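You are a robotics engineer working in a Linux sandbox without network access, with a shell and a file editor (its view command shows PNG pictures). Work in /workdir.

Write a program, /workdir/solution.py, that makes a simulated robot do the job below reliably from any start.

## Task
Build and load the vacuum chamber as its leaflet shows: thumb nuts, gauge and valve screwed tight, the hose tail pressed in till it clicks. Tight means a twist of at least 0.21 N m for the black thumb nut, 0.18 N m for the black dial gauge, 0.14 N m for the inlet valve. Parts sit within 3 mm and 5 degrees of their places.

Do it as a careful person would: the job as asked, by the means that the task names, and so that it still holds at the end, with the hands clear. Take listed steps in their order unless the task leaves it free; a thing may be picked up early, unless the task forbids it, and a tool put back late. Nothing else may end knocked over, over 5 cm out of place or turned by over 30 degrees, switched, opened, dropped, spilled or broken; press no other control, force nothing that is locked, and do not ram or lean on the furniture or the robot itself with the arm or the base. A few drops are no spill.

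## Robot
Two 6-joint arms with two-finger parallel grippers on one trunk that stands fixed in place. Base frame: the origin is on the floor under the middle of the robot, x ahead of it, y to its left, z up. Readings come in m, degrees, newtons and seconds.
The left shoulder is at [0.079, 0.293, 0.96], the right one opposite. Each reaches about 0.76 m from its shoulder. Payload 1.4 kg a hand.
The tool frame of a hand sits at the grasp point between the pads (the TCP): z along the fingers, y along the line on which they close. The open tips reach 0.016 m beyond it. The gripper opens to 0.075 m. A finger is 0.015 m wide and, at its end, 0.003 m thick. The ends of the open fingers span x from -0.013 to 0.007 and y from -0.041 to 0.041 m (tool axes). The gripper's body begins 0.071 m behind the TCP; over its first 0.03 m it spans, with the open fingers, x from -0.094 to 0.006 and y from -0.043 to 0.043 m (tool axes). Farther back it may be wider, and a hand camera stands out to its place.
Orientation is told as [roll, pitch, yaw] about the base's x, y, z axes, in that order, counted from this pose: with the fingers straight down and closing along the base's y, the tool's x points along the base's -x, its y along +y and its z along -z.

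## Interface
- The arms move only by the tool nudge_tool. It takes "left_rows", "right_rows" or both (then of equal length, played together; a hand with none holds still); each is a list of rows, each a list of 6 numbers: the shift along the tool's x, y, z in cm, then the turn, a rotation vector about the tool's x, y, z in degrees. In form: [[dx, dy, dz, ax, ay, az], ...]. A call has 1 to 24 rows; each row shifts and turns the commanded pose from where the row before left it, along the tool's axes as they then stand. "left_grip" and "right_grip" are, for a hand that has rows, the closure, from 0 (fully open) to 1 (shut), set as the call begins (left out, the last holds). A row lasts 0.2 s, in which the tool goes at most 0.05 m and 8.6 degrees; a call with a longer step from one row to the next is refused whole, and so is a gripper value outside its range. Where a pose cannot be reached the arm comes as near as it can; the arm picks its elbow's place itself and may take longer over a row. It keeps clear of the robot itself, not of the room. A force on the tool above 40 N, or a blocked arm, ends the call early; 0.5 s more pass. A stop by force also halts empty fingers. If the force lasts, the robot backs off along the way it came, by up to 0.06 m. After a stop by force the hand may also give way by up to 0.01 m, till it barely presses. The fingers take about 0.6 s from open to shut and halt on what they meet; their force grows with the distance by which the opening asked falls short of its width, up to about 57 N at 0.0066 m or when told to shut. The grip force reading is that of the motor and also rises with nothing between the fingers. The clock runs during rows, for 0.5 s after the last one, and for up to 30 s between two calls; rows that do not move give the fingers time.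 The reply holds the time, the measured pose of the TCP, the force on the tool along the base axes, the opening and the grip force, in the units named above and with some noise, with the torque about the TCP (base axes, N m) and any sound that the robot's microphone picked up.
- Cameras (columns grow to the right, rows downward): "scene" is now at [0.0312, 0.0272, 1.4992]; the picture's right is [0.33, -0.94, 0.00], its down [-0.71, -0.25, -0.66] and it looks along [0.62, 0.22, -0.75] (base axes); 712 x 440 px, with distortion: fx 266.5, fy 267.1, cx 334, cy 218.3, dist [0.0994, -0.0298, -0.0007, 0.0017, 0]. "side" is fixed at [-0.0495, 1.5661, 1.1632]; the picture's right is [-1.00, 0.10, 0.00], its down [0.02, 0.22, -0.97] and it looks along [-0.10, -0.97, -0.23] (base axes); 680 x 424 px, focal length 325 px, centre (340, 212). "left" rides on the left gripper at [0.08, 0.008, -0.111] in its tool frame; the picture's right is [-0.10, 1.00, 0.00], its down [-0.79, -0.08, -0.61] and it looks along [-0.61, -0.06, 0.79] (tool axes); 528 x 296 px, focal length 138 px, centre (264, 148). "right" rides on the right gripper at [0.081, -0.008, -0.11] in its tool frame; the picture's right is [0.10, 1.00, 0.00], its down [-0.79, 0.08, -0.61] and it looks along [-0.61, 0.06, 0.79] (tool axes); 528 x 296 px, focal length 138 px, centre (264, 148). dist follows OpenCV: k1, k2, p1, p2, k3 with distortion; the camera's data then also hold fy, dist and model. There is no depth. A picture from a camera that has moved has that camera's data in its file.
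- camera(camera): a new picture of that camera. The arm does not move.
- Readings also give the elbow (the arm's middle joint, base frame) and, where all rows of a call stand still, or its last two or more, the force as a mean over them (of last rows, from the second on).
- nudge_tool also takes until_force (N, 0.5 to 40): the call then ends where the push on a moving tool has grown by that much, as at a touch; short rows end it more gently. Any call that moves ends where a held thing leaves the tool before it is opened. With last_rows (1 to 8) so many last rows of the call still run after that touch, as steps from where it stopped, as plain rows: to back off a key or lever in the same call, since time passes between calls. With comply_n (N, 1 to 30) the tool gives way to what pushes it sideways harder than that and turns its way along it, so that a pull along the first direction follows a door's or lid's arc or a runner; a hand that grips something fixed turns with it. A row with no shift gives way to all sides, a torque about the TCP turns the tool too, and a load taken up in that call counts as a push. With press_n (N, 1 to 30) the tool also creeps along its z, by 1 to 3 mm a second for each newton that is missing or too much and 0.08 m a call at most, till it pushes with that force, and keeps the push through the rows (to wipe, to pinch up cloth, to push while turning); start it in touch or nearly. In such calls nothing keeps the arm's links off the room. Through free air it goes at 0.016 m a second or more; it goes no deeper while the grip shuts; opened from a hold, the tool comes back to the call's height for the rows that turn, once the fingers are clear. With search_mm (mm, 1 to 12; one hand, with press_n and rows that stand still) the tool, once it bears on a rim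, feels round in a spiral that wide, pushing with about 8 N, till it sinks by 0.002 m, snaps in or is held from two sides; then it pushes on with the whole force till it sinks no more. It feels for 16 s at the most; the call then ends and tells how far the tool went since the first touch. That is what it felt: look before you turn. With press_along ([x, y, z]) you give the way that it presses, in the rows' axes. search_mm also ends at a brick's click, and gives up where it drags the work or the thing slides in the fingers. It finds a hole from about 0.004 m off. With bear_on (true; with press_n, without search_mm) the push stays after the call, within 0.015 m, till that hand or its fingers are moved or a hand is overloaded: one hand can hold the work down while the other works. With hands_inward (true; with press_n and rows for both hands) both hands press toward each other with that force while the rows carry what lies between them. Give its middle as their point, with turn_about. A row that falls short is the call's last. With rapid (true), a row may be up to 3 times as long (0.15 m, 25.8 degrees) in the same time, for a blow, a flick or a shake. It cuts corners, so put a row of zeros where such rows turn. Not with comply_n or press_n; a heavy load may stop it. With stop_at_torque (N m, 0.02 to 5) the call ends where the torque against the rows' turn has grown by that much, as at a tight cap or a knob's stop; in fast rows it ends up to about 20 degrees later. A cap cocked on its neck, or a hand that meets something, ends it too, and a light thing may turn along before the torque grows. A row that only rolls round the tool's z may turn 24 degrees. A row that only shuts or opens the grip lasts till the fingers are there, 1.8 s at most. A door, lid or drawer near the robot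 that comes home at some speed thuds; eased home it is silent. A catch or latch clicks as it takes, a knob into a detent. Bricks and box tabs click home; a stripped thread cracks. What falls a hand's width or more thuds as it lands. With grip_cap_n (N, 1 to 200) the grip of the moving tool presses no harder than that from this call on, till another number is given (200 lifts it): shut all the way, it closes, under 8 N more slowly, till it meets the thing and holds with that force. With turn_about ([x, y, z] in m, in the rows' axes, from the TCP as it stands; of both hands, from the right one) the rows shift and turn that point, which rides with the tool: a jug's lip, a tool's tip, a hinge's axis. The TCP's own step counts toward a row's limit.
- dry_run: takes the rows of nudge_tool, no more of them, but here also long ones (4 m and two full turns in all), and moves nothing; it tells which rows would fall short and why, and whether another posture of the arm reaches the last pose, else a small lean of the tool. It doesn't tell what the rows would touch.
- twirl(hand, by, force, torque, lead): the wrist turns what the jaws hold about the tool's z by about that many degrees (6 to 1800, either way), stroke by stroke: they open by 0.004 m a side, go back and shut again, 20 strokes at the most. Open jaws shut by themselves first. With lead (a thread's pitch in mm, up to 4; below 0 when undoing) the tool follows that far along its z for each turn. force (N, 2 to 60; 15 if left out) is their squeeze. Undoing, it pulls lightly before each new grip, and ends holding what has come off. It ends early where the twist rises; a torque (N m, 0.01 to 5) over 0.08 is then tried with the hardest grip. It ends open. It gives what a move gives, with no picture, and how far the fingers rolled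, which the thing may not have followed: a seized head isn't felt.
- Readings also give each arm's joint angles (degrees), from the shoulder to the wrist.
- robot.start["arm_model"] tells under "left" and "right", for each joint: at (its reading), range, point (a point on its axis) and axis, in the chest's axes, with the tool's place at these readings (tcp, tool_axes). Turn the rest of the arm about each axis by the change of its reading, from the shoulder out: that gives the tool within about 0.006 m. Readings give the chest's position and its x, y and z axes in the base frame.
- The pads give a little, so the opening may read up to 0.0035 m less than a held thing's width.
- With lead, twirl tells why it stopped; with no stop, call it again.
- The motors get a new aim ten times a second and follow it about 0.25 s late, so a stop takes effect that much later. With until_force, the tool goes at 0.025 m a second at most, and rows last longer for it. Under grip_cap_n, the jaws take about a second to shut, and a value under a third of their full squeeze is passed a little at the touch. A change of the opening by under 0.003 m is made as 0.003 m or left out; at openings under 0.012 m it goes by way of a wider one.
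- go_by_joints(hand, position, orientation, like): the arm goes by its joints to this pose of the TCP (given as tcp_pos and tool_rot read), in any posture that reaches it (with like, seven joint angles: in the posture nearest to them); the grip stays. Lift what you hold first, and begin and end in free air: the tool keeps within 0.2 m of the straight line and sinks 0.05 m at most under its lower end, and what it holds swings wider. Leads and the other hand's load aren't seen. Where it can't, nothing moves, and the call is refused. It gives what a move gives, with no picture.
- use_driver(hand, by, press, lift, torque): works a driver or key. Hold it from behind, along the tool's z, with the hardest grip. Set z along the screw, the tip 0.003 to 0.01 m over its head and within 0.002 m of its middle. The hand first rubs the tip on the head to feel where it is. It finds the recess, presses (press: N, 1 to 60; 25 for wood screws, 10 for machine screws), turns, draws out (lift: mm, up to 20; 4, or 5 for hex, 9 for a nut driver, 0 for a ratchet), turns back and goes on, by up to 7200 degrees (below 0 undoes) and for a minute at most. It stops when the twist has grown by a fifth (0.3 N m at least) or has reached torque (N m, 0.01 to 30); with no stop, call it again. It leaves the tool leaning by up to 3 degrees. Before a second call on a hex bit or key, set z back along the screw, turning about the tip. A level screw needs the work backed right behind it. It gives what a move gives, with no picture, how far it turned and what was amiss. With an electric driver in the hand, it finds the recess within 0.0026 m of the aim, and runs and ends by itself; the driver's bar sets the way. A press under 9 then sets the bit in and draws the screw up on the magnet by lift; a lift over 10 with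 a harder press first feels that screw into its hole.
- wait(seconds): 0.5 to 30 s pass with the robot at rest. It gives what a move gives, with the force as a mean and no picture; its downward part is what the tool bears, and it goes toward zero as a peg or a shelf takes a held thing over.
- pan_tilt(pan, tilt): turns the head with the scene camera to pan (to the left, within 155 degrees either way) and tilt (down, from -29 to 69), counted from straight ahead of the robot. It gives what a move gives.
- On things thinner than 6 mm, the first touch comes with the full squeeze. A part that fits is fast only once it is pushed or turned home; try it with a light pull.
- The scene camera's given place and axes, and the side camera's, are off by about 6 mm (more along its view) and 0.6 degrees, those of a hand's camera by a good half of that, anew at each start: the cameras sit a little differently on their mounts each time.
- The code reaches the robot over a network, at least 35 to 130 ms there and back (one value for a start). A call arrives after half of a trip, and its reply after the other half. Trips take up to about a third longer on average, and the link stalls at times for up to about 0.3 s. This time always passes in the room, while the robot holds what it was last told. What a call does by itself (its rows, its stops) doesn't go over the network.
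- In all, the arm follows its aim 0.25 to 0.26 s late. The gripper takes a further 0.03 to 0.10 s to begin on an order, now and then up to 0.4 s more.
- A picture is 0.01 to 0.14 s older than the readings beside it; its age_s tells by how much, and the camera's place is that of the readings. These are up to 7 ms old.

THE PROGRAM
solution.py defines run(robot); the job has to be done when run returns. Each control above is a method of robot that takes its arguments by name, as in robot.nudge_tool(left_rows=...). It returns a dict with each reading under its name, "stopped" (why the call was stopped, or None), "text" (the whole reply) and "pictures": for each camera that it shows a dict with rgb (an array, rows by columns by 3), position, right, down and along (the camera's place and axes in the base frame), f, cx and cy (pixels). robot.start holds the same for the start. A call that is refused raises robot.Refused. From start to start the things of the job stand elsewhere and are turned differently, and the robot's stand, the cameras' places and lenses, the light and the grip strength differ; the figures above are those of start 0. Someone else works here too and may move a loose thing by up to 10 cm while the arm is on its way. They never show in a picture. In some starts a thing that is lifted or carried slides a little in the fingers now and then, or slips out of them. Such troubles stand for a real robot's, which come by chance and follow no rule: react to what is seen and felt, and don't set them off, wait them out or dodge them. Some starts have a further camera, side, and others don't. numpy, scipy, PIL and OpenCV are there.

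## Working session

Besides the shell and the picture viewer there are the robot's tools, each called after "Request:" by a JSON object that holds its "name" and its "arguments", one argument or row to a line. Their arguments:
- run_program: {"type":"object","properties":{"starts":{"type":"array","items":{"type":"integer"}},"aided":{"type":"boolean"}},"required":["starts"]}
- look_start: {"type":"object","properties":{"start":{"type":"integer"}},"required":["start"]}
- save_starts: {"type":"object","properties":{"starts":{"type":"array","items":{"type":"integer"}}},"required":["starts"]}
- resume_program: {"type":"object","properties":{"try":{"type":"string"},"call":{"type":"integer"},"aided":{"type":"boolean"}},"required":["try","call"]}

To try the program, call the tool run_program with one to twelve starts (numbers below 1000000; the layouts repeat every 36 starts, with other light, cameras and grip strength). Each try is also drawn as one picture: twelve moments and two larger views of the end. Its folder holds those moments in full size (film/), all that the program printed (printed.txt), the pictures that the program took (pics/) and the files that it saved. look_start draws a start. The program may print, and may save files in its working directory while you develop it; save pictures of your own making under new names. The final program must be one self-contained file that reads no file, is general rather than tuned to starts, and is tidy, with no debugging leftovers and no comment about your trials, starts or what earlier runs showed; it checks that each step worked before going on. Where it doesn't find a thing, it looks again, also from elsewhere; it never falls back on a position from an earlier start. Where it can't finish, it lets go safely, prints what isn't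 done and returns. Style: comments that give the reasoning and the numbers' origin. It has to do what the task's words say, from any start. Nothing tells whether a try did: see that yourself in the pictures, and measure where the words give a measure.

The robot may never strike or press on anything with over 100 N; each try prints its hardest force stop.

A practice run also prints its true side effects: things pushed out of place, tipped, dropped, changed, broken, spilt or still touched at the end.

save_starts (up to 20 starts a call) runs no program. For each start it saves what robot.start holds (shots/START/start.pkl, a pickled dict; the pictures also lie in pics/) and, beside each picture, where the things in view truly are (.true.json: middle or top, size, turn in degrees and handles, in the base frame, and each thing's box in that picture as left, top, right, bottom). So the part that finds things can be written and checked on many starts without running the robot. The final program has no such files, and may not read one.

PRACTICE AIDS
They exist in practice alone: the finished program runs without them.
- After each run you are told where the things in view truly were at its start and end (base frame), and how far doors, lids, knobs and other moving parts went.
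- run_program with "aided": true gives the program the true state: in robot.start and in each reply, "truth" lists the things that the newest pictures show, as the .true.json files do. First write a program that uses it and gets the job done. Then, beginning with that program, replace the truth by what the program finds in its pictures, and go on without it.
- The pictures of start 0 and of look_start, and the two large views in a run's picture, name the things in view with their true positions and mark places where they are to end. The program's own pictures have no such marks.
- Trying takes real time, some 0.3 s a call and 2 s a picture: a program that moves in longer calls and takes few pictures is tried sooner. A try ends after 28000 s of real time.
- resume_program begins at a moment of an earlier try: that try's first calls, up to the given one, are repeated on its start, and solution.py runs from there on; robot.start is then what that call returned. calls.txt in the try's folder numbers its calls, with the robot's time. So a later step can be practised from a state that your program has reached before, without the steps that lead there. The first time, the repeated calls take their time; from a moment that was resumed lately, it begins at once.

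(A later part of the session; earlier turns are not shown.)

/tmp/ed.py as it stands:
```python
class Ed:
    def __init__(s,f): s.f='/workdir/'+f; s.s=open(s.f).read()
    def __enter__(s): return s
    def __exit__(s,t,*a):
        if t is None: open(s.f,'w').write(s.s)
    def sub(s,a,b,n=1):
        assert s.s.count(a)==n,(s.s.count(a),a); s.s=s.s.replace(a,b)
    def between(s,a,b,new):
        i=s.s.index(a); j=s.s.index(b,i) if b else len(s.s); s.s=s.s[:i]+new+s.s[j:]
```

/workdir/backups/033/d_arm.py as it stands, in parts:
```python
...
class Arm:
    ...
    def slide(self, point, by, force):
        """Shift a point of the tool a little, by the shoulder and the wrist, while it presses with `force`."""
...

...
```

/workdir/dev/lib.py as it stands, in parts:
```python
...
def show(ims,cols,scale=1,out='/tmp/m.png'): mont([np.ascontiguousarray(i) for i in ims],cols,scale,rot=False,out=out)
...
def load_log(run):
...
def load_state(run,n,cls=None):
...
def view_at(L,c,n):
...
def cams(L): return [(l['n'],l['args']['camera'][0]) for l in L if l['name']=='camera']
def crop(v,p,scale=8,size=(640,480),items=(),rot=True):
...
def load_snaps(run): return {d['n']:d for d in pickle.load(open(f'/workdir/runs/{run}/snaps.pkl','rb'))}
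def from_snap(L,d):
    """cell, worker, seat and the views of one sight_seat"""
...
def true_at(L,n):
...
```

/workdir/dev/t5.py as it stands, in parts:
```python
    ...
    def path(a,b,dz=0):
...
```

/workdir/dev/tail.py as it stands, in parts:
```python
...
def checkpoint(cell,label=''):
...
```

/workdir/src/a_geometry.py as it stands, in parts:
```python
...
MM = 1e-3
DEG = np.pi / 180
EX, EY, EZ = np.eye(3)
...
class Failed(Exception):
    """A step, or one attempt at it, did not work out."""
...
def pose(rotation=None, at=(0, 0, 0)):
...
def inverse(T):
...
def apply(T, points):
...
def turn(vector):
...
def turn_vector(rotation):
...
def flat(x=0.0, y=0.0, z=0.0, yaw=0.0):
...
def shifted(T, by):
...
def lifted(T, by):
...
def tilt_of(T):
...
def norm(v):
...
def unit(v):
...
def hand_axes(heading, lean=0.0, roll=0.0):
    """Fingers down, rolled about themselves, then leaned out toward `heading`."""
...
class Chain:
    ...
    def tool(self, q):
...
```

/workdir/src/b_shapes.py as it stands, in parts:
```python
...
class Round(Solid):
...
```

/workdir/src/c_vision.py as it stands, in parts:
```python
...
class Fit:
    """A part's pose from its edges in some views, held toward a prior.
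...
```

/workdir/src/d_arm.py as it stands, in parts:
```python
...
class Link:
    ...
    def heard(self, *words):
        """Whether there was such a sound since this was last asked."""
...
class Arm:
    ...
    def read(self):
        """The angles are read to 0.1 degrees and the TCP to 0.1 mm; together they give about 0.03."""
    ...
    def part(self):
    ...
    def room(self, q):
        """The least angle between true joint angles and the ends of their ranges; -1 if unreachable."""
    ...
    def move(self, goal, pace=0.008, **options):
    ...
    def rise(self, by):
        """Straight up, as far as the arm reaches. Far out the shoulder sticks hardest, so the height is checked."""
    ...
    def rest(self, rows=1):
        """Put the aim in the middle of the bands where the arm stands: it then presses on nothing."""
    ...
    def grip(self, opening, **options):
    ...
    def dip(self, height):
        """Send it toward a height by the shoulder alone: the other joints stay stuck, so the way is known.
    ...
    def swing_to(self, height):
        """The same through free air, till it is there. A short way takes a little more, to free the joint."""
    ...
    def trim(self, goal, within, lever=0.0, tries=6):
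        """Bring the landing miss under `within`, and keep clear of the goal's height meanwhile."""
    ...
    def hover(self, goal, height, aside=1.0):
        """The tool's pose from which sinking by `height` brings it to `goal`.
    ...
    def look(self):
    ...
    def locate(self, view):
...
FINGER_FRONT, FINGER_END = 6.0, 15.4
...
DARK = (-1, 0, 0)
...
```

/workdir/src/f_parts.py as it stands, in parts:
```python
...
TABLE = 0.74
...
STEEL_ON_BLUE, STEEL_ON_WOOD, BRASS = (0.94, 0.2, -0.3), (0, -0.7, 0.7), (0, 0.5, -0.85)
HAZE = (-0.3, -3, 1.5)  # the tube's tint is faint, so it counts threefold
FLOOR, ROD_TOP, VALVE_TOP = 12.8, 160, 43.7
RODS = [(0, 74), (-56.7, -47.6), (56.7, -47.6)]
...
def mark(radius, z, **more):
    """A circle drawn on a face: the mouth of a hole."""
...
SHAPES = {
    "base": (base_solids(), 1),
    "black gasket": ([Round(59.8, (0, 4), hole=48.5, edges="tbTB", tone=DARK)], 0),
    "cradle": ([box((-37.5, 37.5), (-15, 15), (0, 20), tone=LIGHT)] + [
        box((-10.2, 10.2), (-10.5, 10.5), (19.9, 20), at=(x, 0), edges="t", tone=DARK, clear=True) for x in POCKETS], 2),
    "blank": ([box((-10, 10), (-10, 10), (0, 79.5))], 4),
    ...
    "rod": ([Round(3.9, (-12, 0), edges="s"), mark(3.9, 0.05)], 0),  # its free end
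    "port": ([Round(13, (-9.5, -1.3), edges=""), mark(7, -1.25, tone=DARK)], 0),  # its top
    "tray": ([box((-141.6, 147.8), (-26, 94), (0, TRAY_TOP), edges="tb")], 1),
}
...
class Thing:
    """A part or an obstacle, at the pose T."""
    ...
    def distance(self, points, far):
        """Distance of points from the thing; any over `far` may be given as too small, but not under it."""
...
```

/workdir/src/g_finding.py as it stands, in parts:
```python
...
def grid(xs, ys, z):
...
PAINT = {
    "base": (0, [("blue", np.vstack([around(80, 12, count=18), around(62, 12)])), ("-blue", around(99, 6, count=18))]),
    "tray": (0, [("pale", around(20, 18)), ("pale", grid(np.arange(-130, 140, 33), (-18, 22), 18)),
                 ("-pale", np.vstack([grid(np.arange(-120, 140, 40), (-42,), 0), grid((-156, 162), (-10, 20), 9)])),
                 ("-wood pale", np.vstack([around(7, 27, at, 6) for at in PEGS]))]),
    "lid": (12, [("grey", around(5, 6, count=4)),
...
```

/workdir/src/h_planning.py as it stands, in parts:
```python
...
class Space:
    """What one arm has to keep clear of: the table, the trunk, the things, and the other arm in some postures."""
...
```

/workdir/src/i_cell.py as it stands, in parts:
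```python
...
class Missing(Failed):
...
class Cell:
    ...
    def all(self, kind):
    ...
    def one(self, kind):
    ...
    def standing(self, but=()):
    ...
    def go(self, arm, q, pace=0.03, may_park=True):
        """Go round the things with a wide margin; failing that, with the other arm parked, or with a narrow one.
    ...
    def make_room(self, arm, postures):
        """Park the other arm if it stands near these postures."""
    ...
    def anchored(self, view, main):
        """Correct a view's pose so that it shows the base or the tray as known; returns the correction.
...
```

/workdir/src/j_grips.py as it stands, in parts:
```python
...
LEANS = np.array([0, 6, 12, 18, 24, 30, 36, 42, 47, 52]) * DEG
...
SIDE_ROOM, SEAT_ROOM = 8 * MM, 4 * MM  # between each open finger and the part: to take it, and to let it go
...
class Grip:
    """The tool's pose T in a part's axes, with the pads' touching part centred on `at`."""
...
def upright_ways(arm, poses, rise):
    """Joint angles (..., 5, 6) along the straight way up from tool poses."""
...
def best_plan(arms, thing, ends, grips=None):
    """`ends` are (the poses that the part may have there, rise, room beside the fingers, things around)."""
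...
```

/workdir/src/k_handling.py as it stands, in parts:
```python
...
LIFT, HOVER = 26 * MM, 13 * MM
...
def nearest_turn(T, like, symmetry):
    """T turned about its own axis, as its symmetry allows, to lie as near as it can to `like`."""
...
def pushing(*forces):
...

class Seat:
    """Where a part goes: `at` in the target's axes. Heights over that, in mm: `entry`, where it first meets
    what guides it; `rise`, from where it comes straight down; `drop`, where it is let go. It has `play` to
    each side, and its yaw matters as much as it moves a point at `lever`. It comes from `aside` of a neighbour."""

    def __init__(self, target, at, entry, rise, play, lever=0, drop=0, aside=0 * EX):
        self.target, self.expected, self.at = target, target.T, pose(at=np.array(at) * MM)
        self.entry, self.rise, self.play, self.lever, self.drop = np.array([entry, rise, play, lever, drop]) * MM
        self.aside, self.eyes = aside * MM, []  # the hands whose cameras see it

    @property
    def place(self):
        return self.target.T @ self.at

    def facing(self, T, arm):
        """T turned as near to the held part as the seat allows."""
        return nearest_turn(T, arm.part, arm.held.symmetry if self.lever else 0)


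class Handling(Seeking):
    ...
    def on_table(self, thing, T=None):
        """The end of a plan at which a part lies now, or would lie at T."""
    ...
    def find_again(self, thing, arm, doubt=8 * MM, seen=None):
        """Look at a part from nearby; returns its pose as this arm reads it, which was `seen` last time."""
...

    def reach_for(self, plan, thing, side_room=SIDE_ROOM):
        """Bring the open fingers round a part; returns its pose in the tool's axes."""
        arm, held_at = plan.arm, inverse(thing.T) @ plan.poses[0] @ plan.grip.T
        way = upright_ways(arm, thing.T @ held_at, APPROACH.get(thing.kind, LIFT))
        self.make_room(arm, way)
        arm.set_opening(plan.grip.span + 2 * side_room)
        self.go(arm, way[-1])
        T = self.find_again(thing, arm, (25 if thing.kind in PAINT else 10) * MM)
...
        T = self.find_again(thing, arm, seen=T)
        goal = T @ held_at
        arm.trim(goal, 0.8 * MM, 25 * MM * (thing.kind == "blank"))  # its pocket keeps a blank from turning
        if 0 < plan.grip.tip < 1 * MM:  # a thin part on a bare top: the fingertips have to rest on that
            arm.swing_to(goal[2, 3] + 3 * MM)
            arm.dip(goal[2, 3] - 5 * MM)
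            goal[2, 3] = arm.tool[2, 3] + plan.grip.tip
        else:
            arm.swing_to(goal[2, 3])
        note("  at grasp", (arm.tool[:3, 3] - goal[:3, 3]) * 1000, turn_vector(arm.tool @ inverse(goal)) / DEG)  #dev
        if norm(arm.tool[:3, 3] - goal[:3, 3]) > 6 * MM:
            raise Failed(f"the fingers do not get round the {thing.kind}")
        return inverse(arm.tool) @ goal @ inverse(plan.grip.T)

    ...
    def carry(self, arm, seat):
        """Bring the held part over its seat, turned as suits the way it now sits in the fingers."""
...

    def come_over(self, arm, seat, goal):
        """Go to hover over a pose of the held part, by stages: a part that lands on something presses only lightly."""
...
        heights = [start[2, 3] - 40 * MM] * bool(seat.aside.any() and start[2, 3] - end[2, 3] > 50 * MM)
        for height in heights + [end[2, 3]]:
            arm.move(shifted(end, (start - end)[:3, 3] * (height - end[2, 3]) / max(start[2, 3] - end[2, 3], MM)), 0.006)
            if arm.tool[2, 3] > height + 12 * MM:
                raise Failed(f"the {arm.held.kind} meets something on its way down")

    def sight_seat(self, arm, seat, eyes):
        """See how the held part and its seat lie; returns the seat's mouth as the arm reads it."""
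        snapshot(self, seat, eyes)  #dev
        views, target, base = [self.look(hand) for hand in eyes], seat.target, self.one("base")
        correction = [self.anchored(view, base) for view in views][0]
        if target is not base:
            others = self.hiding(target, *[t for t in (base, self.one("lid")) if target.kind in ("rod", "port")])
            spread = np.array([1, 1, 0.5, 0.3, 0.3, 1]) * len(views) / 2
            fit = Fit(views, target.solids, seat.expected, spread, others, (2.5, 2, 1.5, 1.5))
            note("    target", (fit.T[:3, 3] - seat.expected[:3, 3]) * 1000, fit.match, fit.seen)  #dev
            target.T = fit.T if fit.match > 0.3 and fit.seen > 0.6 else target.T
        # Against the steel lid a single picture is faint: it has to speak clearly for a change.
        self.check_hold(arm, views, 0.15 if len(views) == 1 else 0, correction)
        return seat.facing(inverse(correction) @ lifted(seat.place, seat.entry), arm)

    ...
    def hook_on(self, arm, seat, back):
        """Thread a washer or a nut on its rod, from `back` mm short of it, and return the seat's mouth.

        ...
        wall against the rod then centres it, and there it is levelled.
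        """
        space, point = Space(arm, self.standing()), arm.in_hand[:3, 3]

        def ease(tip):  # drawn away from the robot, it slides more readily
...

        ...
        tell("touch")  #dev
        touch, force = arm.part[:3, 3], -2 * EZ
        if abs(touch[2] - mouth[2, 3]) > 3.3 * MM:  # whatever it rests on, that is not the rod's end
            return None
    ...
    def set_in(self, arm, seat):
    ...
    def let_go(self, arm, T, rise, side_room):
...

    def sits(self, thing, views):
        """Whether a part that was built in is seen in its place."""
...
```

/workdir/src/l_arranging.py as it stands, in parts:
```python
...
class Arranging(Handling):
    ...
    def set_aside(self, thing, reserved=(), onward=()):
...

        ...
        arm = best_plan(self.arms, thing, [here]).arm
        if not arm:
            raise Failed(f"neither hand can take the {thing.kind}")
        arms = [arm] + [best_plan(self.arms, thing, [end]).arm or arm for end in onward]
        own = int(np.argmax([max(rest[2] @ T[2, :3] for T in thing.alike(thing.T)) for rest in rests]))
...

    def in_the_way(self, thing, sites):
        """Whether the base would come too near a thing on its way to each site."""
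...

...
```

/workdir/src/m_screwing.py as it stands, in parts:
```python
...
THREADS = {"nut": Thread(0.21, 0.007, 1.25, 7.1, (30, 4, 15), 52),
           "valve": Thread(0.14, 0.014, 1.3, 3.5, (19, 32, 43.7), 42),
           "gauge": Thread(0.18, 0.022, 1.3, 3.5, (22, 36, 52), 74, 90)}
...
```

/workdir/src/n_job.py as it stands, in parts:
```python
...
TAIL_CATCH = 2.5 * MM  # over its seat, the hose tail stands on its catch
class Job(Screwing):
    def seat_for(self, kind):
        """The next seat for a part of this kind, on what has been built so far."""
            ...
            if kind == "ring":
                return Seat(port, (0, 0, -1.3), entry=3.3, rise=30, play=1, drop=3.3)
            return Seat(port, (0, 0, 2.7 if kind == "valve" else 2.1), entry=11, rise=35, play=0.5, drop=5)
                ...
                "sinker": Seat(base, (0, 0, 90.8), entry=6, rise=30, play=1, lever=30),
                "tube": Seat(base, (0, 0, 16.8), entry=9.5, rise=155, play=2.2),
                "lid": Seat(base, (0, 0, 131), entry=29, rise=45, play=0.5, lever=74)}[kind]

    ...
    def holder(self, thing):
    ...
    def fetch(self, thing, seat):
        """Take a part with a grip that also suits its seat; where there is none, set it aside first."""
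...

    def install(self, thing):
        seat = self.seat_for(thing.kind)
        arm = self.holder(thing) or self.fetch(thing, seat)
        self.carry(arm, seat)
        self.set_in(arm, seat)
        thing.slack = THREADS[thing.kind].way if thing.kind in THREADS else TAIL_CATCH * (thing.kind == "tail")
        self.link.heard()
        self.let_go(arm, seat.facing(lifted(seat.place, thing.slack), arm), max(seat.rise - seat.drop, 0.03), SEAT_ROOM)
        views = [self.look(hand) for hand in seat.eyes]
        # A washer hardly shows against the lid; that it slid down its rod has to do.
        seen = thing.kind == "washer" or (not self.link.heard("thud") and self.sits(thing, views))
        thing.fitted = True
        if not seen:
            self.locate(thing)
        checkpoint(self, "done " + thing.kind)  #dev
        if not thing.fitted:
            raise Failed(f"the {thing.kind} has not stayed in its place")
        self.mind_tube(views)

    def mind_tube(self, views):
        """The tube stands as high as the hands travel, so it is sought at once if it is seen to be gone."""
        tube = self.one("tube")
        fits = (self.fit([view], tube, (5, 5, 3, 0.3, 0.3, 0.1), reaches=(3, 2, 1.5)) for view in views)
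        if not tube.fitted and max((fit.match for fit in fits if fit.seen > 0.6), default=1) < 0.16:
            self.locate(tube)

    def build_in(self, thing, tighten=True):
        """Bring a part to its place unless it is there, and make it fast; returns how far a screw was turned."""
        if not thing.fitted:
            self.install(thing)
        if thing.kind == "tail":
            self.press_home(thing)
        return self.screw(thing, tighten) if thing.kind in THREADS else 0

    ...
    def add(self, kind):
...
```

View /tmp/m.png

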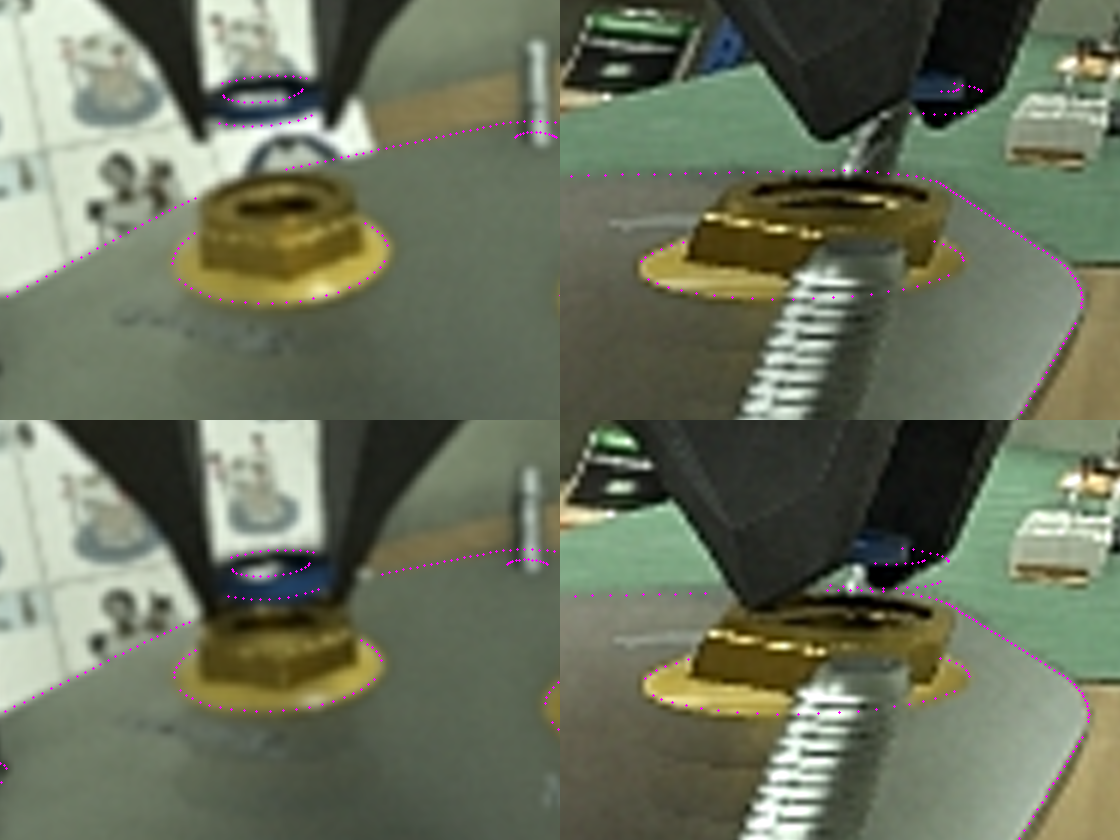

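```bash
cd /workdir && sed -n '/^class Outline/,$p' src/c_vision.py
```

```text
class Outline:
    """The edges of solids at the pose T that a view can see, as short samples."""

    def __init__(self, view, solids, T, others=(), masked=True):
        self.view, self.to_camera = view, inverse(view.T) @ T
        eye = inverse(self.to_camera)[:3, 3]
        curves = [(s, c) for s in solids for c in s.curves(eye)]
        per_curve = lambda values: np.repeat(np.array(values, float), [len(c) for _, c in curves], 0)
        data = np.vstack([c for _, c in curves])
        points, along, inward, faces = data[:, :3], data[:, 3:6], data[:, 6:9], data[:, 9]
        pixels = self.pixels(points)
        shown = (faces > 0) | (per_curve([s.clear for s, _ in curves]) > 0)
        shown[shown] = unhidden(points[shown], eye, [(solids, np.eye(4))])
        self.whole = max(shown.sum(), 1)
        shown &= view.usable(pixels) if masked else pixels[:, 0] > 0
        shown[shown] = unhidden(apply(T, points[shown]), view.T[:3, 3], [*others, *view.hands])
        # A crease close beside an outline would only be drawn to that stronger edge.
        crease = faces == 2
        if (shown & crease).any() and (shown & ~crease).any():
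            gap = cKDTree(pixels[shown & ~crease]).query(pixels[shown & crease])[0]
            shown[shown & crease] = gap > 2.5
        step = self.pixels(points + 1e-4 * along) - pixels
        normals = unit(step[:, ::-1] * [1, -1])
        normals[np.sum(normals * (self.pixels(points + 1e-4 * inward) - pixels), 1) < 0] *= -1
        tones = per_curve([(0, 0, 0) if s.tone is None else s.tone for s, _ in curves])
        tones[crease] = 0
        # Samples closer than a pixel and a half share their evidence.
        weights = per_curve([s.weight for s, _ in curves]) * np.where(crease, 0.5, 1)
        weights *= np.clip(norm(step) * 1e4 * 1.5 * MM, 0.1, 1.5) / 1.5
        self.all_points, self.shown = points, shown
        self.points, self.at, self.normals = points[shown], pixels[shown], normals[shown]
        self.tones, self.weights = tones[shown], weights[shown]
        self.curve = per_curve(range(len(curves)))[shown]

    def pixels(self, points):
        return self.view.pixels(apply(self.to_camera, points))

    def strength(self, gradient):
        """Edge strength from colour gradients (sample, position, channel)."""
        signed = np.einsum("npc,nc->np", gradient, self.tones)
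        return np.where(self.tones.any(1)[:, None], signed, norm(gradient))

    def measure(self, reach):
        """Offset in pixels to the picture's edge along each normal, and its clarity."""
        offsets = np.arange(-reach - 0.5, reach + 0.75, 0.25)
        at = self.at[:, None] + offsets[:, None] * self.normals[:, None]
        own = (sample(self.view.du, at) * self.normals[:, None, :1]
               + sample(self.view.dv, at) * self.normals[:, None, 1:])
        # Pooling along the curve lifts faint edges over the grain and the wood's streaks.
        pooled, count = own.copy(), np.ones(len(own))
        for k in (1, 2):
            near = (self.curve[k:] == self.curve[:-k]) & (norm(self.at[k:] - self.at[:-k]) < 8)
            pooled[k:] += own[:-k] * near[:, None, None]
            pooled[:-k] += own[k:] * near[:, None, None]
            count[k:] += near
            count[:-k] += near
        strength = np.maximum(self.strength(pooled / count[:, None, None]), 0)
        inner = strength[:, 1:-1]
        peaks = (inner >= strength[:, :-2]) & (inner > strength[:, 2:])
        merit = peaks * np.sqrt(inner) * np.exp(-(offsets[1:-1] / reach) ** 2)
        best, rows = merit.argmax(1) + 1, np.arange(len(merit))
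        before, peak, after = (strength[rows, best + k] for k in (-1, 0, 1))
        offset = offsets[best] + 0.125 * (before - after) / np.minimum(before - 2 * peak + after, -1e-6)
        clarity = np.clip((peak - 1.5) / 6, 0, 1) * (merit.max(1) > 0)  # the grain gives about 1.5
        return np.where(clarity > 0, offset, 0), clarity

    def jacobian(self):
        """Pixels along the normals per shift and turn of the part, in its own axes."""
        p = apply(self.to_camera, self.points)
        slope = np.column_stack([self.normals, -np.sum(self.normals * p[:, :2], 1) / p[:, 2]])
        slope = (slope * self.view.f / p[:, 2:]) @ self.to_camera[:3, :3]
        return np.column_stack([slope, np.cross(self.points, slope)])

    def evidence(self, at):
        """How well edges run through the samples if they lay at these pixels (sample, trial, 2)."""
        rows, columns = self.view.free.shape
        u, v = np.moveaxis(np.round(at).astype(int), -1, 0)
        u, v = np.clip(u, 0, columns - 1), np.clip(v, 0, rows - 1)
        du, dv, n = self.view.du[v, u], self.view.dv[v, u], self.normals[:, None]
        across = self.strength(du * n[..., :1] + dv * n[..., 1:])
        merit = np.clip(across - 0.5 * np.abs(self.strength(du * n[..., 1:] - dv * n[..., :1])), 0, 8)
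        return self.weights @ merit / self.weights.sum()

    def best_shift(self, radius):
        """The shift in whole pixels that puts the outline on the most edges."""
        steps = np.arange(-radius, radius + 1)
        shifts = np.stack(np.meshgrid(steps, steps), -1).reshape(-1, 2)
        merit = self.evidence(self.at[:, None] + shifts) * (1 - 0.1 * (norm(shifts) / radius) ** 2)
        return shifts[merit.argmax()], merit.max()

    def best_slide(self, T, radius):
        """The same for a level shift of the part, which stands at T, by up to `radius`."""
        pixel = norm(apply(self.to_camera, self.points.mean(0))) / self.view.f
        steps = np.linspace(-radius, radius, 2 * int(min(radius / pixel, 25)) + 3)
        shifts = np.stack(np.meshgrid(steps, steps, 0), -1).reshape(-1, 3)
        merit = self.evidence(self.pixels(self.points[:, None] + shifts @ T[:3, :3]))
        merit *= 1 - 0.1 * (norm(shifts) / radius) ** 2
        return shifts[merit.argmax()], merit.max()


def level_spread(T, spread):
    """The covariance, in the axes of T, of shifts (mm) and turns (degrees) along the base's axes."""
    to_part = np.kron(np.eye(2), T[:3, :3].T) * spread * np.repeat([MM, DEG], 3)
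    return to_part @ to_part.T


class Fit:
    """A part's pose from its edges in some views, held toward a prior.

    `spread` is the prior's standard deviation of shift (mm) and turn (degrees) in the
    part's axes, or its covariance. `match` is the share of the visible edges that were
    found where the pose puts them, and `seen` the share of the part in the best view.
    `odds` weighs the edges found against the way from the prior, to choose between fits.
    """

    def __init__(self, views, solids, T, spread, others=(), reaches=(4, 3, 2, 1.5, 1.5), start=None,
                 masked=True):
        spread = np.array(spread, float)
        covariance = spread if spread.ndim == 2 else np.diag((spread * np.repeat([MM, DEG], 3)) ** 2)
        prior = np.linalg.inv(covariance)
        self.T, self.information = T if start is None else start, prior
        for reach in reaches:
            outlines = [Outline(view, solids, self.T, others, masked) for view in views]
            outlines = [o for o in outlines if len(o.at) > 5]
            if not outlines:
                self.match = self.seen = self.odds = 0.0
                return
            offset, clarity = np.hstack([o.measure(reach) for o in outlines])
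            J, weights = np.vstack([o.jacobian() for o in outlines]), np.hstack([o.weights for o in outlines])
            back = inverse(self.T) @ T
            home, step = np.r_[back[:3, 3], turn_vector(back)], np.zeros(6)
            for _ in range(6):
                miss = offset - J @ step
                # Neighbouring samples share their errors, so each counts as 0.7 px, not 0.3.
                w = weights * clarity / (1 + (miss / (0.4 * reach)) ** 2) ** 2 / 0.7 ** 2
                self.information = J.T @ (J * w[:, None]) + prior
                step = np.linalg.solve(self.information, J.T @ (w * offset) + prior @ home)
            self.T = self.T @ nudged(step)
            self.match = weights @ (clarity * (np.abs(miss) < 0.7)) / weights.sum()
            self.odds = weights @ (clarity * np.exp(-(miss / 0.6) ** 2)) - 0.5 * (step - home) @ prior @ (step - home)
            self.seen = max(len(o.at) / o.whole for o in outlines)
```

```bash
cd /workdir && cat > dev/ring2.py <<'E'
exec(open('/workdir/dev/lib.py').read())
np.set_printoptions(precision=1)
def note(*a): pass
ims=[]; E=[]
for d in sorted(glob.glob('runs/03[789]_*')):
    run=d[5:]; N=open(d+'/notes.txt').read().splitlines(); L=None
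    for i,l in enumerate(N):
        if 'SITS ring' in l and os.path.exists(f'{d}/state_{l.split()[0]}.pkl'):
            n=int(l.split()[0]); L=L or load_log(run); c=load_state(run,n)
            ring=[r for r in c.all('ring') if r.fitted][-1]; base=c.one('base')
            V=[view_at(L,c,k) for k,_ in cams(L) if n-1<=k<=n]
            tr=true_at(L,n); b=tr['base'][0]; B=flat(*b['centre'][:2],TABLE,b['yaw']*DEG); li=tr['lid'][0]
            x=apply(inverse(base.T),ring.T[:3,3])[0]; port=(apply(B,[np.sign(x)*.032,0,.1472])+apply(flat(*li['centre'][:2],TABLE,b['yaw']*DEG),[np.sign(x)*.032,-.0125,.1472]))/2
            dd,t=min((((t['centre']-port)*1000,t['tilt']) for t in tr['ring']),key=lambda a:norm(a[0]))
            P=Thing('port',lifted(ring.T,1.3*MM)); collar=[Round(18.3,(-10,-9.5),edges='t',tone=BRASS),Round(13,(-9.5,0),edges=''),mark(12.6,0.05)]
            res=[]
            for v in V:
                with contextlib.suppress(Missing): c.anchored(v,base)
                f=Fit([v],collar[:2],P.T,(2,2,2,.3,.3,.1),(),(3,2,1.5,1.5))
                if f.match>.4: v.T=P.T@inverse(f.T)@v.T
            for vs in (V[:1],V):
                fit=max((c.fit(vs,ring,(3,3,.7,5,5,.1),lifted(ring.T,MM),(2,1.5,1.5),shifted(ring.T,np.array([a,b,1])*MM)) for a in (-2,0,2) for b in (-2,0,2)),key=lambda f:f.odds)
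                res.append(np.r_[(apply(fit.T,ring.middle)-apply(ring.T,ring.middle))*1000,tilt_of(fit.T)/DEG,fit.match*10])
            print(run,n,dd,t,*res); E.append(np.r_[res[0][:3]-dd,res[1][:3]-dd])
            ims.append(crop(V[0],ring.T[:3,3],5,(200,170),[]))
print(np.mean(E,0),np.std(E,0))
os.system('rm -f /tmp/m.png'); show(ims,6)
E
python dev/ring2.py | sed -E 's/ +/ /g; s/\[ /[/g'
```

```text
037_start0 780 [2.7 -0.6 0.8] 12 [3.6 0. 1.4 1.6 7.3] [3.6 0. 1.4 1.6 7.3]
037_start0 808 [-0.3 -0.4 -1.2] 0 [-0.5 -0.5 1. 5.2 8.9] [-0.5 -0.5 1. 5.2 8.9]
037_start1 585 [-0.6 -0.8 -1.2] 0 [-0.3 0.1 0.9 4.2 9.3] [-0.3 0.1 0.9 4.2 9.3]
037_start1 612 [-1.9 -0.8 0.8] 8 [-1.8 -1. 1. 1.6 7. ] [-1.8 -1. 1. 1.6 7. ]
037_start17 649 [0.3 -1.5 0.8] 6 [-0.5 -1. 1. 6.9 7.5] [-0.5 -1. 1. 6.9 7.5]
037_start17 672 [-0.7 -0.5 0.8] 7 [-2.1 -1.2 0.8 0.9 6.6] [-2.1 -1.2 0.8 0.9 6.6]
037_start7 716 [-0.3 0.4 -1.2] 0 [-0. 0.4 0.9 4.1 7.4] [-0. 0.4 0.9 4.1 7.4]
037_start7 739 [-1.2 -1.6 0.8] 7 [-1.9 -0.9 1.1 3.8 7.1] [-1.9 -0.9 1.1 3.8 7.1]
038_start11 644 [0.6 0.6 -1.2] 0 [-0.4 -0.4 1. 2.1 6.9] [-0.4 -0.7 0.4 7.2 8.2]
038_start11 678 [-1.1 -1.3 0.8] 7 [-1.5 -1.5 1.1 1.4 6.8] [-1.4 -1.7 1.3 3. 6.4]
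038_start12 827 [0.4 -0.6 -1.2] 0 [0.1 0.8 0.9 6.4 8.9] [-1.6 1. 1.6 6.1 7.7]
038_start12 870 [-0.9 -1.7 0.8] 7 [-1.4 -1.5 0.9 5. 6.7] [-1.1 -1.7 1. 6. 6.8]
038_start2 723 [1. 0.8 0.8] 6 [1.9 1.4 1.1 2.6 9.6] [0.9 0.8 0.9 5. 6.7]
038_start2 761 [-0. -0.3 -1.2] 0 [-0.5 -0.4 0.9 4.7 8.2] [-0.4 -0.6 0.9 9.5 7. ]
038_start9 572 [-0.3 -1.6 0.8] 7 [-0.1 -2.4 0.9 4.6 8.3] [0.2 -2.1 0.9 6.3 7.1]
038_start9 604 [-0.2 0.4 -1.2] 0 [0.1 0.1 0.9 4.1 8.3] [1.1 0.7 -0.3 2.9 7.1]
039_start18 533 [-2. 0.9 0.8] 11 [-2.2 1. 0.7 5.8 6.5] [-2.5 -0.1 0.9 8.4 6.7]
039_start18 564 [-1. 0.7 -1.2] 0 [-1. -0.6 0.9 5.4 9.1] [-0.8 -0.5 0.7 5.5 9.2]
039_start19 544 [-1. -1. 0.8] 7 [-0.6 -1.1 1. 5.7 7. ] [0.1 -0.7 0.5 6.2 7.1]
039_start19 576 [0.5 -1.1 0.8] 6 [-1.5 -1.6 0.9 1.2 6.3] [-1.3 -1.8 1.1 5.8 6.7]
039_start20 661 [0.8 1. -1.2] 0 [-0.5 -0.4 1. 4.8 6.2] [-0.6 -0.5 1.3 5.4 5. ]
039_start20 691 [1.2 -0.5 -0.2] 6 [1.7 0.1 1. 2.8 7.9] [1. -0.4 0.9 5.1 5.9]
039_start4 806 [-0.2 0.1 -1.2] 0 [-0.4 -0.4 1. 6. 7.9] [0.4 0.7 0.9 10.7 6.8]
039_start4 837 [0.7 0.1 0.8] 7 [1.1 1.5 1.2 1.5 9.3] [1.5 1.8 0.8 5. 8.1]
[-0.2 -0. 1.1 -0.2 -0. 1. ] [0.7 0.7 0.9 0.9 0.8 1. ]
```

View /tmp/m.png

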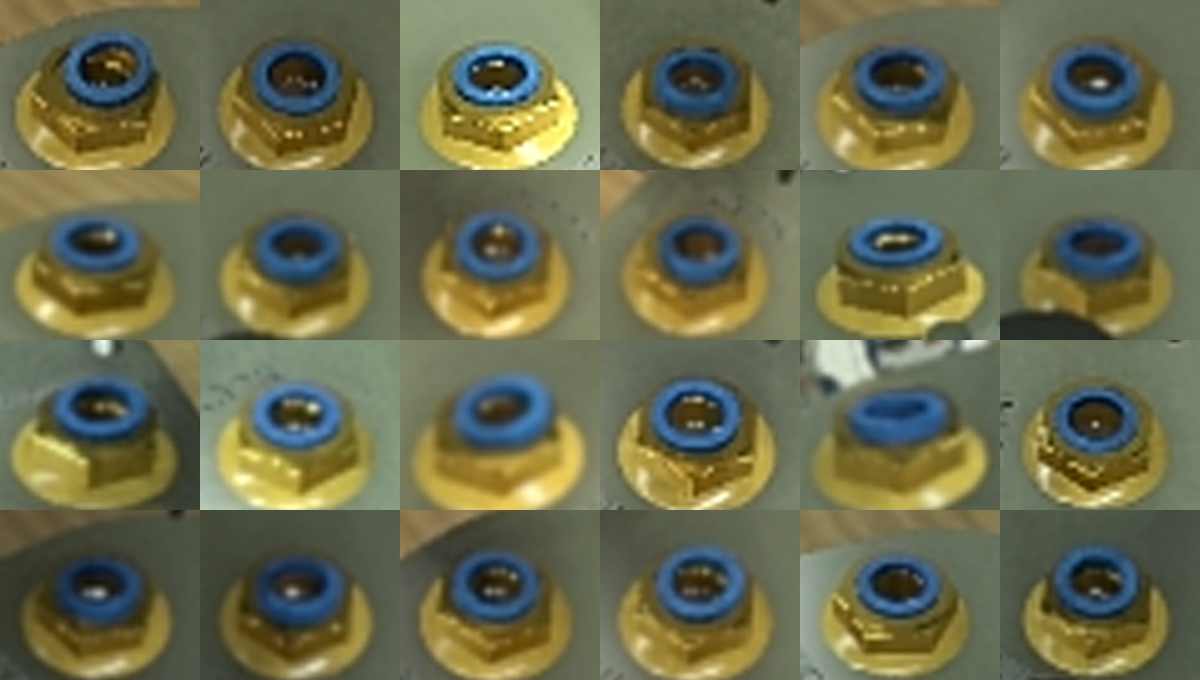

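```bash
cd /workdir && cat > dev/sink.py <<'E'
exec(open('/workdir/dev/lib.py').read())
np.set_printoptions(precision=1)
out=[]
def note(*a):
    if 'SITS' in a[0]: out.append(f'{a[2]} {a[3][2]:.0f} m{a[4]:.2f} s{a[5]:.1f}')
for d in sorted(glob.glob('runs/03[789]_*')):
    run=d[5:]; S=load_snaps(run); L=None; out=[]
    N=open(d+'/notes.txt').read().splitlines()
    a=[int(l.split()[0]) for l in N if 'CHECKPOINT over tube' in l]
    if not a: continue
    L=load_log(run)
    for n in [n for n in S if n>=a[0]][:2]:
        c,arm,seat,V=from_snap(L,S[n])
        if arm.held.kind=='tube': c.sits(c.one('sinker'),V)
    tr=true_at(L,n+2); print(run,(np.array(tr['sinker'][0]['centre'])-tr['base'][0]['centre'])[:2]*1000,*out,sep=' | ')
E
python dev/sink.py | sed -E 's/ +/ /g; s/\[ /[/g'
```

```text
037_start0 | [0. 0.] | [-0.1 0.7 -0.3] 1 m0.74 s0.9 | [-0. -0.2 -0. ] 1 m0.75 s0.8
037_start1 | [-1. 1.] | [-0.2 0.9 -0.3] -0 m0.63 s0.9 | [-0.8 1.5 -0.4] -0 m0.75 s0.9
037_start10 | [-1. 1.] | [-0.6 1.8 0.1] 0 m0.73 s0.9 | [-0.3 1.2 -0.6] 1 m0.73 s0.9
037_start17 | [-1. 1.] | [-0.5 0.6 -0.1] -0 m0.70 s0.7 | [-0.7 0.2 -0.3] 0 m0.72 s0.7
037_start7 | [-2. 1.] | [-1. 0.9 0.6] -0 m0.54 s0.9 | [-0.8 0.6 0.9] -0 m0.56 s0.9
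038_start11 | [1. -2.] | [0.6 -1.8 -0.6] -1 m0.69 s0.9 | [1.2 -1.9 -0.5] -1 m0.67 s0.9
038_start12 | [-1. 1.] | [-1. 0.7 -0.8] -0 m0.61 s0.8 | [-1. 0.9 -0.2] -0 m0.67 s0.7
038_start14 | [1. 1.] | [0.4 0.5 -0.9] -0 m0.65 s0.9 | [0.2 1.3 -0. ] -0 m0.67 s0.9
038_start2 | [0. 0.] | [0.3 0.4 -0.1] 1 m0.67 s0.7 | [0.1 0.4 -0. ] 1 m0.73 s0.7
038_start9 | [-2. 0.] | [-0.6 -0.6 -1.6] 1 m0.59 s0.8 | [-0.8 -0.7 -0.7] -0 m0.64 s0.9
039_start14 | [-28. 40.] | [-0.7 0.4 -1. ] -1 m0.32 s0.9 | [-0.7 -0. -0.3] -1 m0.29 s0.9
039_start16 | [-2. 0.] | [-1.6 -0.1 -1. ] -0 m0.68 s0.8 | [-0.9 -0.4 -1.4] -0 m0.67 s0.8
039_start18 | [-1. 1.] | [-0.2 1. -1. ] -1 m0.67 s1.0 | [-0.2 1.1 -1. ] -1 m0.72 s0.9
039_start19 | [1. -1.] | [-0.1 0. 0. ] 0 m0.73 s0.9 | [-0.1 0.2 -0.2] 0 m0.74 s0.9
039_start20 | [0. -2.] | [0.1 -0.7 -0.5] 0 m0.68 s0.9 | [0.2 -1. -0.6] 0 m0.66 s0.9
039_start4 | [0. -1.] | [-0.5 -0.6 -0.6] 1 m0.68 s0.9 | [-0.6 -0.7 -0.5] 1 m0.65 s0.9
```

```bash
cd /workdir && grep -n "^def grid" -A3 src/a_geometry.py; grep -n "^def around" -A4 src/*.py; grep -n "^def lifted\|^def shifted\|^def toppled\|^def tilt_of" -A3 src/a_geometry.py; python - <<'E'
exec(open('dev/ed.py').read())
with Ed('src/f_parts.py') as e:
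    e.sub('FLOOR, ROD_TOP, VALVE_TOP = 12.8, 160, 43.7','FLOOR, ROD_TOP, VALVE_TOP, RECESS = 12.8, 160, 43.7, 1.3')
    e.sub('''    "port": ([Round(13, (-9.5, -1.3), edges=""), mark(7, -1.25, tone=DARK)], 0),  # its top
''','''    "port": ([Round(13, (-9.5, -RECESS), edges=""), mark(7, 0.05 - RECESS, tone=DARK)], 0),  # its top
    "collar": ([Round(13, (-9.5, 0), edges=""), Round(18.3, (-10, -9.5), edges="t", tone=BRASS)], 0),  # of a port
''')
with Ed('src/k_handling.py') as e:
    e.between('class Seat:','    @property\n    def place','''class Seat:
    """Where a part goes: `at` in the target's axes. Heights over that, in mm: `entry`, where it first meets
    what guides it; `rise`, from where it comes straight down; `drop`, where it is let go. It has `play` to
    each side, and its yaw matters as much as it moves a point at `lever`. It comes from `aside` of a neighbour,
    and on its way down it `passes` closely round a part."""

    def __init__(self, target, at, entry, rise, play, lever=0, drop=0, aside=0 * EX, passes=None):
        self.target, self.expected, self.at = target, target.T, pose(at=np.array(at) * MM)
        self.entry, self.rise, self.play, self.lever, self.drop = np.array([entry, rise, play, lever, drop]) * MM
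        self.aside, self.passes, self.eyes = aside * MM, passes, []  # the last: the hands whose cameras see it

''')
    e.sub('''    def reach_for(self, plan, thing, side_room=SIDE_ROOM):''','''    def reach_for(self, plan, thing, side_room=SIDE_ROOM, find=None):''')
    e.sub('''        T = self.find_again(thing, arm, (25 if thing.kind in PAINT else 10) * MM)
        arm.move(arm.hover(T @ held_at, 10 * MM, aside=3.5 * MM), 0.01)
        T = self.find_again(thing, arm, seen=T)
        goal = T @ held_at
        arm.trim(goal, 0.8 * MM, ''','''        T = find() if find else self.find_again(thing, arm, (25 if thing.kind in PAINT else 10) * MM)
        arm.move(arm.hover(T @ held_at, 10 * MM, aside=3.5 * MM), 0.01)
        goal = (find() if find else self.find_again(thing, arm, seen=T)) @ held_at
        arm.trim(goal, side_room / 10, ''')
    e.sub('''        start, end = arm.tool, shifted(arm.hover(goal, HOVER), seat.aside)
''','''        if seat.passes and arm.part[2, 3] > seat.passes.T[2, 3] + 15 * MM:
            self.pass_over(arm, lifted(goal, seat.passes.T[2, 3] + 12 * MM - goal[2, 3]))
        start, end = arm.tool, shifted(arm.hover(goal, HOVER), seat.aside)
''')
    e.sub('''    def come_over(self, arm, seat, goal):''','''    def pass_over(self, arm, gate):
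        """Lower the tube through a pose where it clears the sinker's corners by only 7 mm."""
        arm.move(arm.hover(gate, 10 * MM))
        arm.trim(gate, 1.2 * MM)
        arm.swing_to(gate[2, 3] - 3 * MM)
        note("    gate", (arm.part - gate)[:3, 3] * 1000)  #dev
        arm.move(lifted(gate, -25 * MM) @ inverse(arm.in_hand), 0.005)

    def come_over(self, arm, seat, goal):''')
    e.sub('''        # Against the steel lid a single picture''','''        if seat.passes and len(views) > 1 and not (seat.passes.sought or self.sits(seat.passes, views)):
            raise Missing(seat.passes)
        # Against the steel lid a single picture''')
    e.sub('''        space, point = Space(arm, self.standing()), arm.in_hand[:3, 3]
''','''        space = Space(arm, self.standing())
''')
    e.sub('touch, force = arm.part[:3, 3], -2 * EZ','touch, point, force = arm.part[:3, 3], arm.in_hand[:3, 3], -2 * EZ')
    e.between('    def sits(self, thing, views):',None,'''    def sits(self, thing, views, within=4.5 * MM):
        """Whether a part that was built in is seen in its place."""
        starts = [shifted(thing.T, 2 * MM * way) for way in (0 * EZ, EZ, EX, -EX, EY, -EY)]
        fit = max((self.fit(views, thing, (1, 1, 1.5, 1.5, 1.5, 3), reaches=(3, 2, 1.5, 1.5), start=start)
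                   for start in starts), key=lambda fit: fit.match)
        note("  SITS", thing.kind, (fit.T - thing.T)[:3, 3] * 1000, turn_vector(fit.T @ inverse(thing.T)) / DEG, fit.match, fit.seen)  #dev
        return fit.match > 0.45 * thing.plainness and norm((fit.T - thing.T)[:3, 3]) < within

    def sight_ring(self, ring, arm):
        """A ring's place in its port as this arm reads it, and how far beside that it lies: NaN if it isn't there."""
        view, port = self.look(arm), lifted(ring.T, RECESS * MM)
        correction = self.anchored(view, self.one("base"))
        collar = Fit([view], SHAPES["collar"][0], port, (2, 2, 2, 0.3, 0.3, 0.1), reaches=(3, 2, 1.5, 1.5))
        T = shifted(ring.T, (collar.T - port)[:3, 3] * (collar.match > 0.4))
        fit = max((self.fit([view], ring, (3, 3, 0.7, 5, 5, 0.1), lifted(T, MM), (2, 1.5, 1.5), shifted(T, start))
                   for start in grid([-2, 0, 2], [-2, 0, 2], 1) * MM), key=lambda fit: fit.odds)
        note("  RING", (fit.T - T)[:3, 3] * 1000, fit.match, (T - ring.T)[:3, 3] * 1000, collar.match)  #dev
        return inverse(correction) @ T, (fit.T - T)[:2, 3] * (1 if fit.match > 0.45 else np.nan)

    def centre_ring(self, ring, arm):
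        """A screw would wedge a ring that has caught on the rim of its recess into the hole. So the fingers
        close round the recess, to the ring's width, and push it in. Tells whether the ring is on its port."""
        for tip in (1, 0.3, 1.7, 0.6):  # mm over the rim; the hand's height is known no better than these differ
            off = self.sight_ring(ring, arm)[1]
            if not norm(off) > 1.4 * MM:  # in the recess it measures up to 1.1 mm
                return norm(off) >= 0
            poses = [flat(*ring.T[:3, 3], np.arctan2(off[1], off[0]) + yaw * DEG) for yaw in (0, -20, 20, 160, 180, 200)]
            grips = [Grip((0, 0), 0, lean, 20, RECESS + tip, RECESS + tip + 2) for lean in LEANS]
            plan = best_plan(self.arms, ring, [(poses, LIFT, 5 * MM, self.standing([ring]))], grips)
            if plan.arm:
                arm = plan.arm
                note("  PUSH", arm.side, plan.cost, plan.grip.lean / DEG)  #dev
                self.reach_for(plan, ring, 5 * MM, lambda: self.sight_ring(ring, arm)[0])
                arm.grip(20 * MM)
                arm.grip(28 * MM)
                arm.rise(LIFT)
        return norm(self.sight_ring(ring, arm)[1]) < 3 * MM
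''')
with Ed('src/l_arranging.py') as e:
    e.sub('''        if not arm:
            raise Failed(f"neither hand can take the {thing.kind}")
''','''        if not arm:
            return self.draw_out(thing)
''')
    e.sub('''    def in_the_way(self, thing, sites):''','''    def slides(self, thing):
        """Level ways on which a part meets nothing and after which a hand can take it, with their costs."""
        others, corners = self.standing([thing]), apply(thing.T, thing.corners) + 3 * MM * EZ
        for length, angle in itertools.product((0.04, 0.07, 0.1), np.arange(12) * 30 * DEG):
            way = length * turn(angle * EZ)[:, 0]
            gaps = np.array([[t.distance(corners + share * way, 0.01).min() for t in others]
                             for share in np.linspace(0, 1, 6)])
            if (gaps >= np.minimum(gaps[0], 0.01) - MM).all() and (corners + way)[:, 0].min() > self.front:
                yield best_plan(self.arms, thing, [self.on_table(thing, shifted(thing.T, way))]).cost + length / 0.03, way

    def draw_out(self, thing):
        """Slide a part that no hand can take to where one can, with the shut fingers pressed on it.

        Rolled on its side the hand can lean lower than for any grip, and reaches 4 cm farther.
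        """
        middle, tip, best = apply(thing.T, thing.middle), FINGER_END * MM * EZ, (np.inf, None, None, None)
        for cost, way in sorted(self.slides(thing), key=lambda slide: slide[0]):
            edge = ((apply(thing.T, thing.corners) - middle) @ unit(way)).max()
            column = middle + unit(way) * (edge > 0.02) * (edge - 0.01) + np.outer(np.arange(60, -60, -1) * MM, EZ)
            touch = column[np.argmax(thing.distance(column, 0.01) < 8 * MM)] - 6 * MM * EZ
            for arm, lean, roll in itertools.product(self.arms, (0, 20, 40, 50, 55, 60, 64), (0, 45, -45, 90, -90)):
                out = touch - arm.chain.root
                axes = hand_axes(np.arctan2(out[1], out[0]), lean * DEG, roll * DEG)
                tools = np.array([pose(axes, touch - axes @ tip + share * way) for share in (0, 0.5, 1)])
                q = upright_ways(arm, tools, LIFT)
                if cost < best[0] and arm.room(q).min() > DEG:
                    crowding = Space(arm, self.standing([thing])).crowding(q, 0).max()
                    if crowding < 12 and cost + crowding + 8 * DEG / arm.room(q).min() < best[0]:
                        best = cost + crowding + 8 * DEG / arm.room(q).min(), arm, q, way
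        _, arm, q, way = best
        if not arm:
            raise Failed(f"neither hand can take the {thing.kind}")
        note("DRAW", thing.kind, arm.side, best[0], way * 1000, q[0, 0] / DEG)  #dev
        self.make_room(arm, q.reshape(-1, 6))
        arm.grip(0)
        self.go(arm, q[0, -1])
        arm.move(arm.hover(arm.chain.tool(q[0, 0]), 8 * MM))
        arm.dip(arm.tool[2, 3] - 18 * MM)
        forces = pushing(-2 * EZ, *[unit(way) - 3 * EZ] * 4)
        arm.move(shifted(arm.tool, way), 0.005, push=forces, at=tip)
        thing.T = shifted(thing.T, way)
        arm.rest()
        arm.rise(LIFT)
        self.locate(thing)

    def in_the_way(self, thing, sites):''')
with Ed('src/n_job.py') as e:
    e.sub('"tube": Seat(base, (0, 0, 16.8), entry=9.5, rise=155, play=2.2),','"tube": Seat(base, (0, 0, 16.8), entry=9.5, rise=155, play=2.2, passes=self.one("sinker")),')
    e.sub('Seat(port, (0, 0, -1.3), entry=3.3','Seat(port, (0, 0, -RECESS), entry=3.3')
    e.between('    def install(self, thing):','    def mind_tube','''    def install(self, thing):
        seat = self.seat_for(thing.kind)
        if seat.passes and not seat.passes.fitted:
            self.add(seat.passes.kind)
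        slack = THREADS[thing.kind].way if thing.kind in THREADS else TAIL_CATCH * (thing.kind == "tail")
        home = nearest_turn(lifted(seat.place, slack), thing.T, thing.symmetry if seat.lever else 0)
        if (not self.holder(thing) and norm((thing.T - home)[:3, 3]) < 2.5 * MM
                and norm(turn_vector(thing.T @ inverse(home))) < 5 * MM / thing.size.max()):
            thing.T, thing.slack, thing.fitted = home, slack, True  # it has slipped from the fingers into its place
            return
        arm = self.holder(thing) or self.fetch(thing, seat)
        self.carry(arm, seat)
        self.set_in(arm, seat)
        self.link.heard()
        self.let_go(arm, seat.facing(lifted(seat.place, slack), arm), max(seat.rise - seat.drop, 0.03), SEAT_ROOM)
        thing.slack, thing.fitted, fell = slack, True, self.link.heard("thud")
        if thing.kind == "ring":
            seen, views = self.centre_ring(thing, arm), []
        else:
            views = [self.look(hand) for hand in seat.eyes]
            for view in views:
                with contextlib.suppress(Missing):
                    self.anchored(view, self.one("base"))
            # A washer hardly shows against the lid; that it slid down its rod has to do.
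            seen = thing.kind == "washer" or (not fell and self.sits(thing, views))
        if not seen:
            self.locate(thing)
        checkpoint(self, "done " + thing.kind)  #dev
        if not thing.fitted:
            raise Failed(f"the {thing.kind} has not stayed in its place")
        self.mind_tube(views)

''')
E
```

```text
src/g_finding.py:23:def around(radius, z, at=(0, 0), count=12):
src/g_finding.py-24-    a = 2 * np.pi * np.arange(count) / count
src/g_finding.py-25-    return np.column_stack([at[0] + radius * np.cos(a), at[1] + radius * np.sin(a), 0 * a + z])
src/g_finding.py-26-
src/g_finding.py-27-
62:def shifted(T, by):
63-    return pose(T[:3, :3], T[:3, 3] + by)
64-
65-
66:def lifted(T, by):
67-    return shifted(T, by * EZ)
68-
69-
--
79:def tilt_of(T):
80-    return np.arccos(np.clip(T[2, 2], -1, 1))
81-
82-
83:def toppled(T):
84-    return tilt_of(T) > 25 * DEG
85-
86-
```

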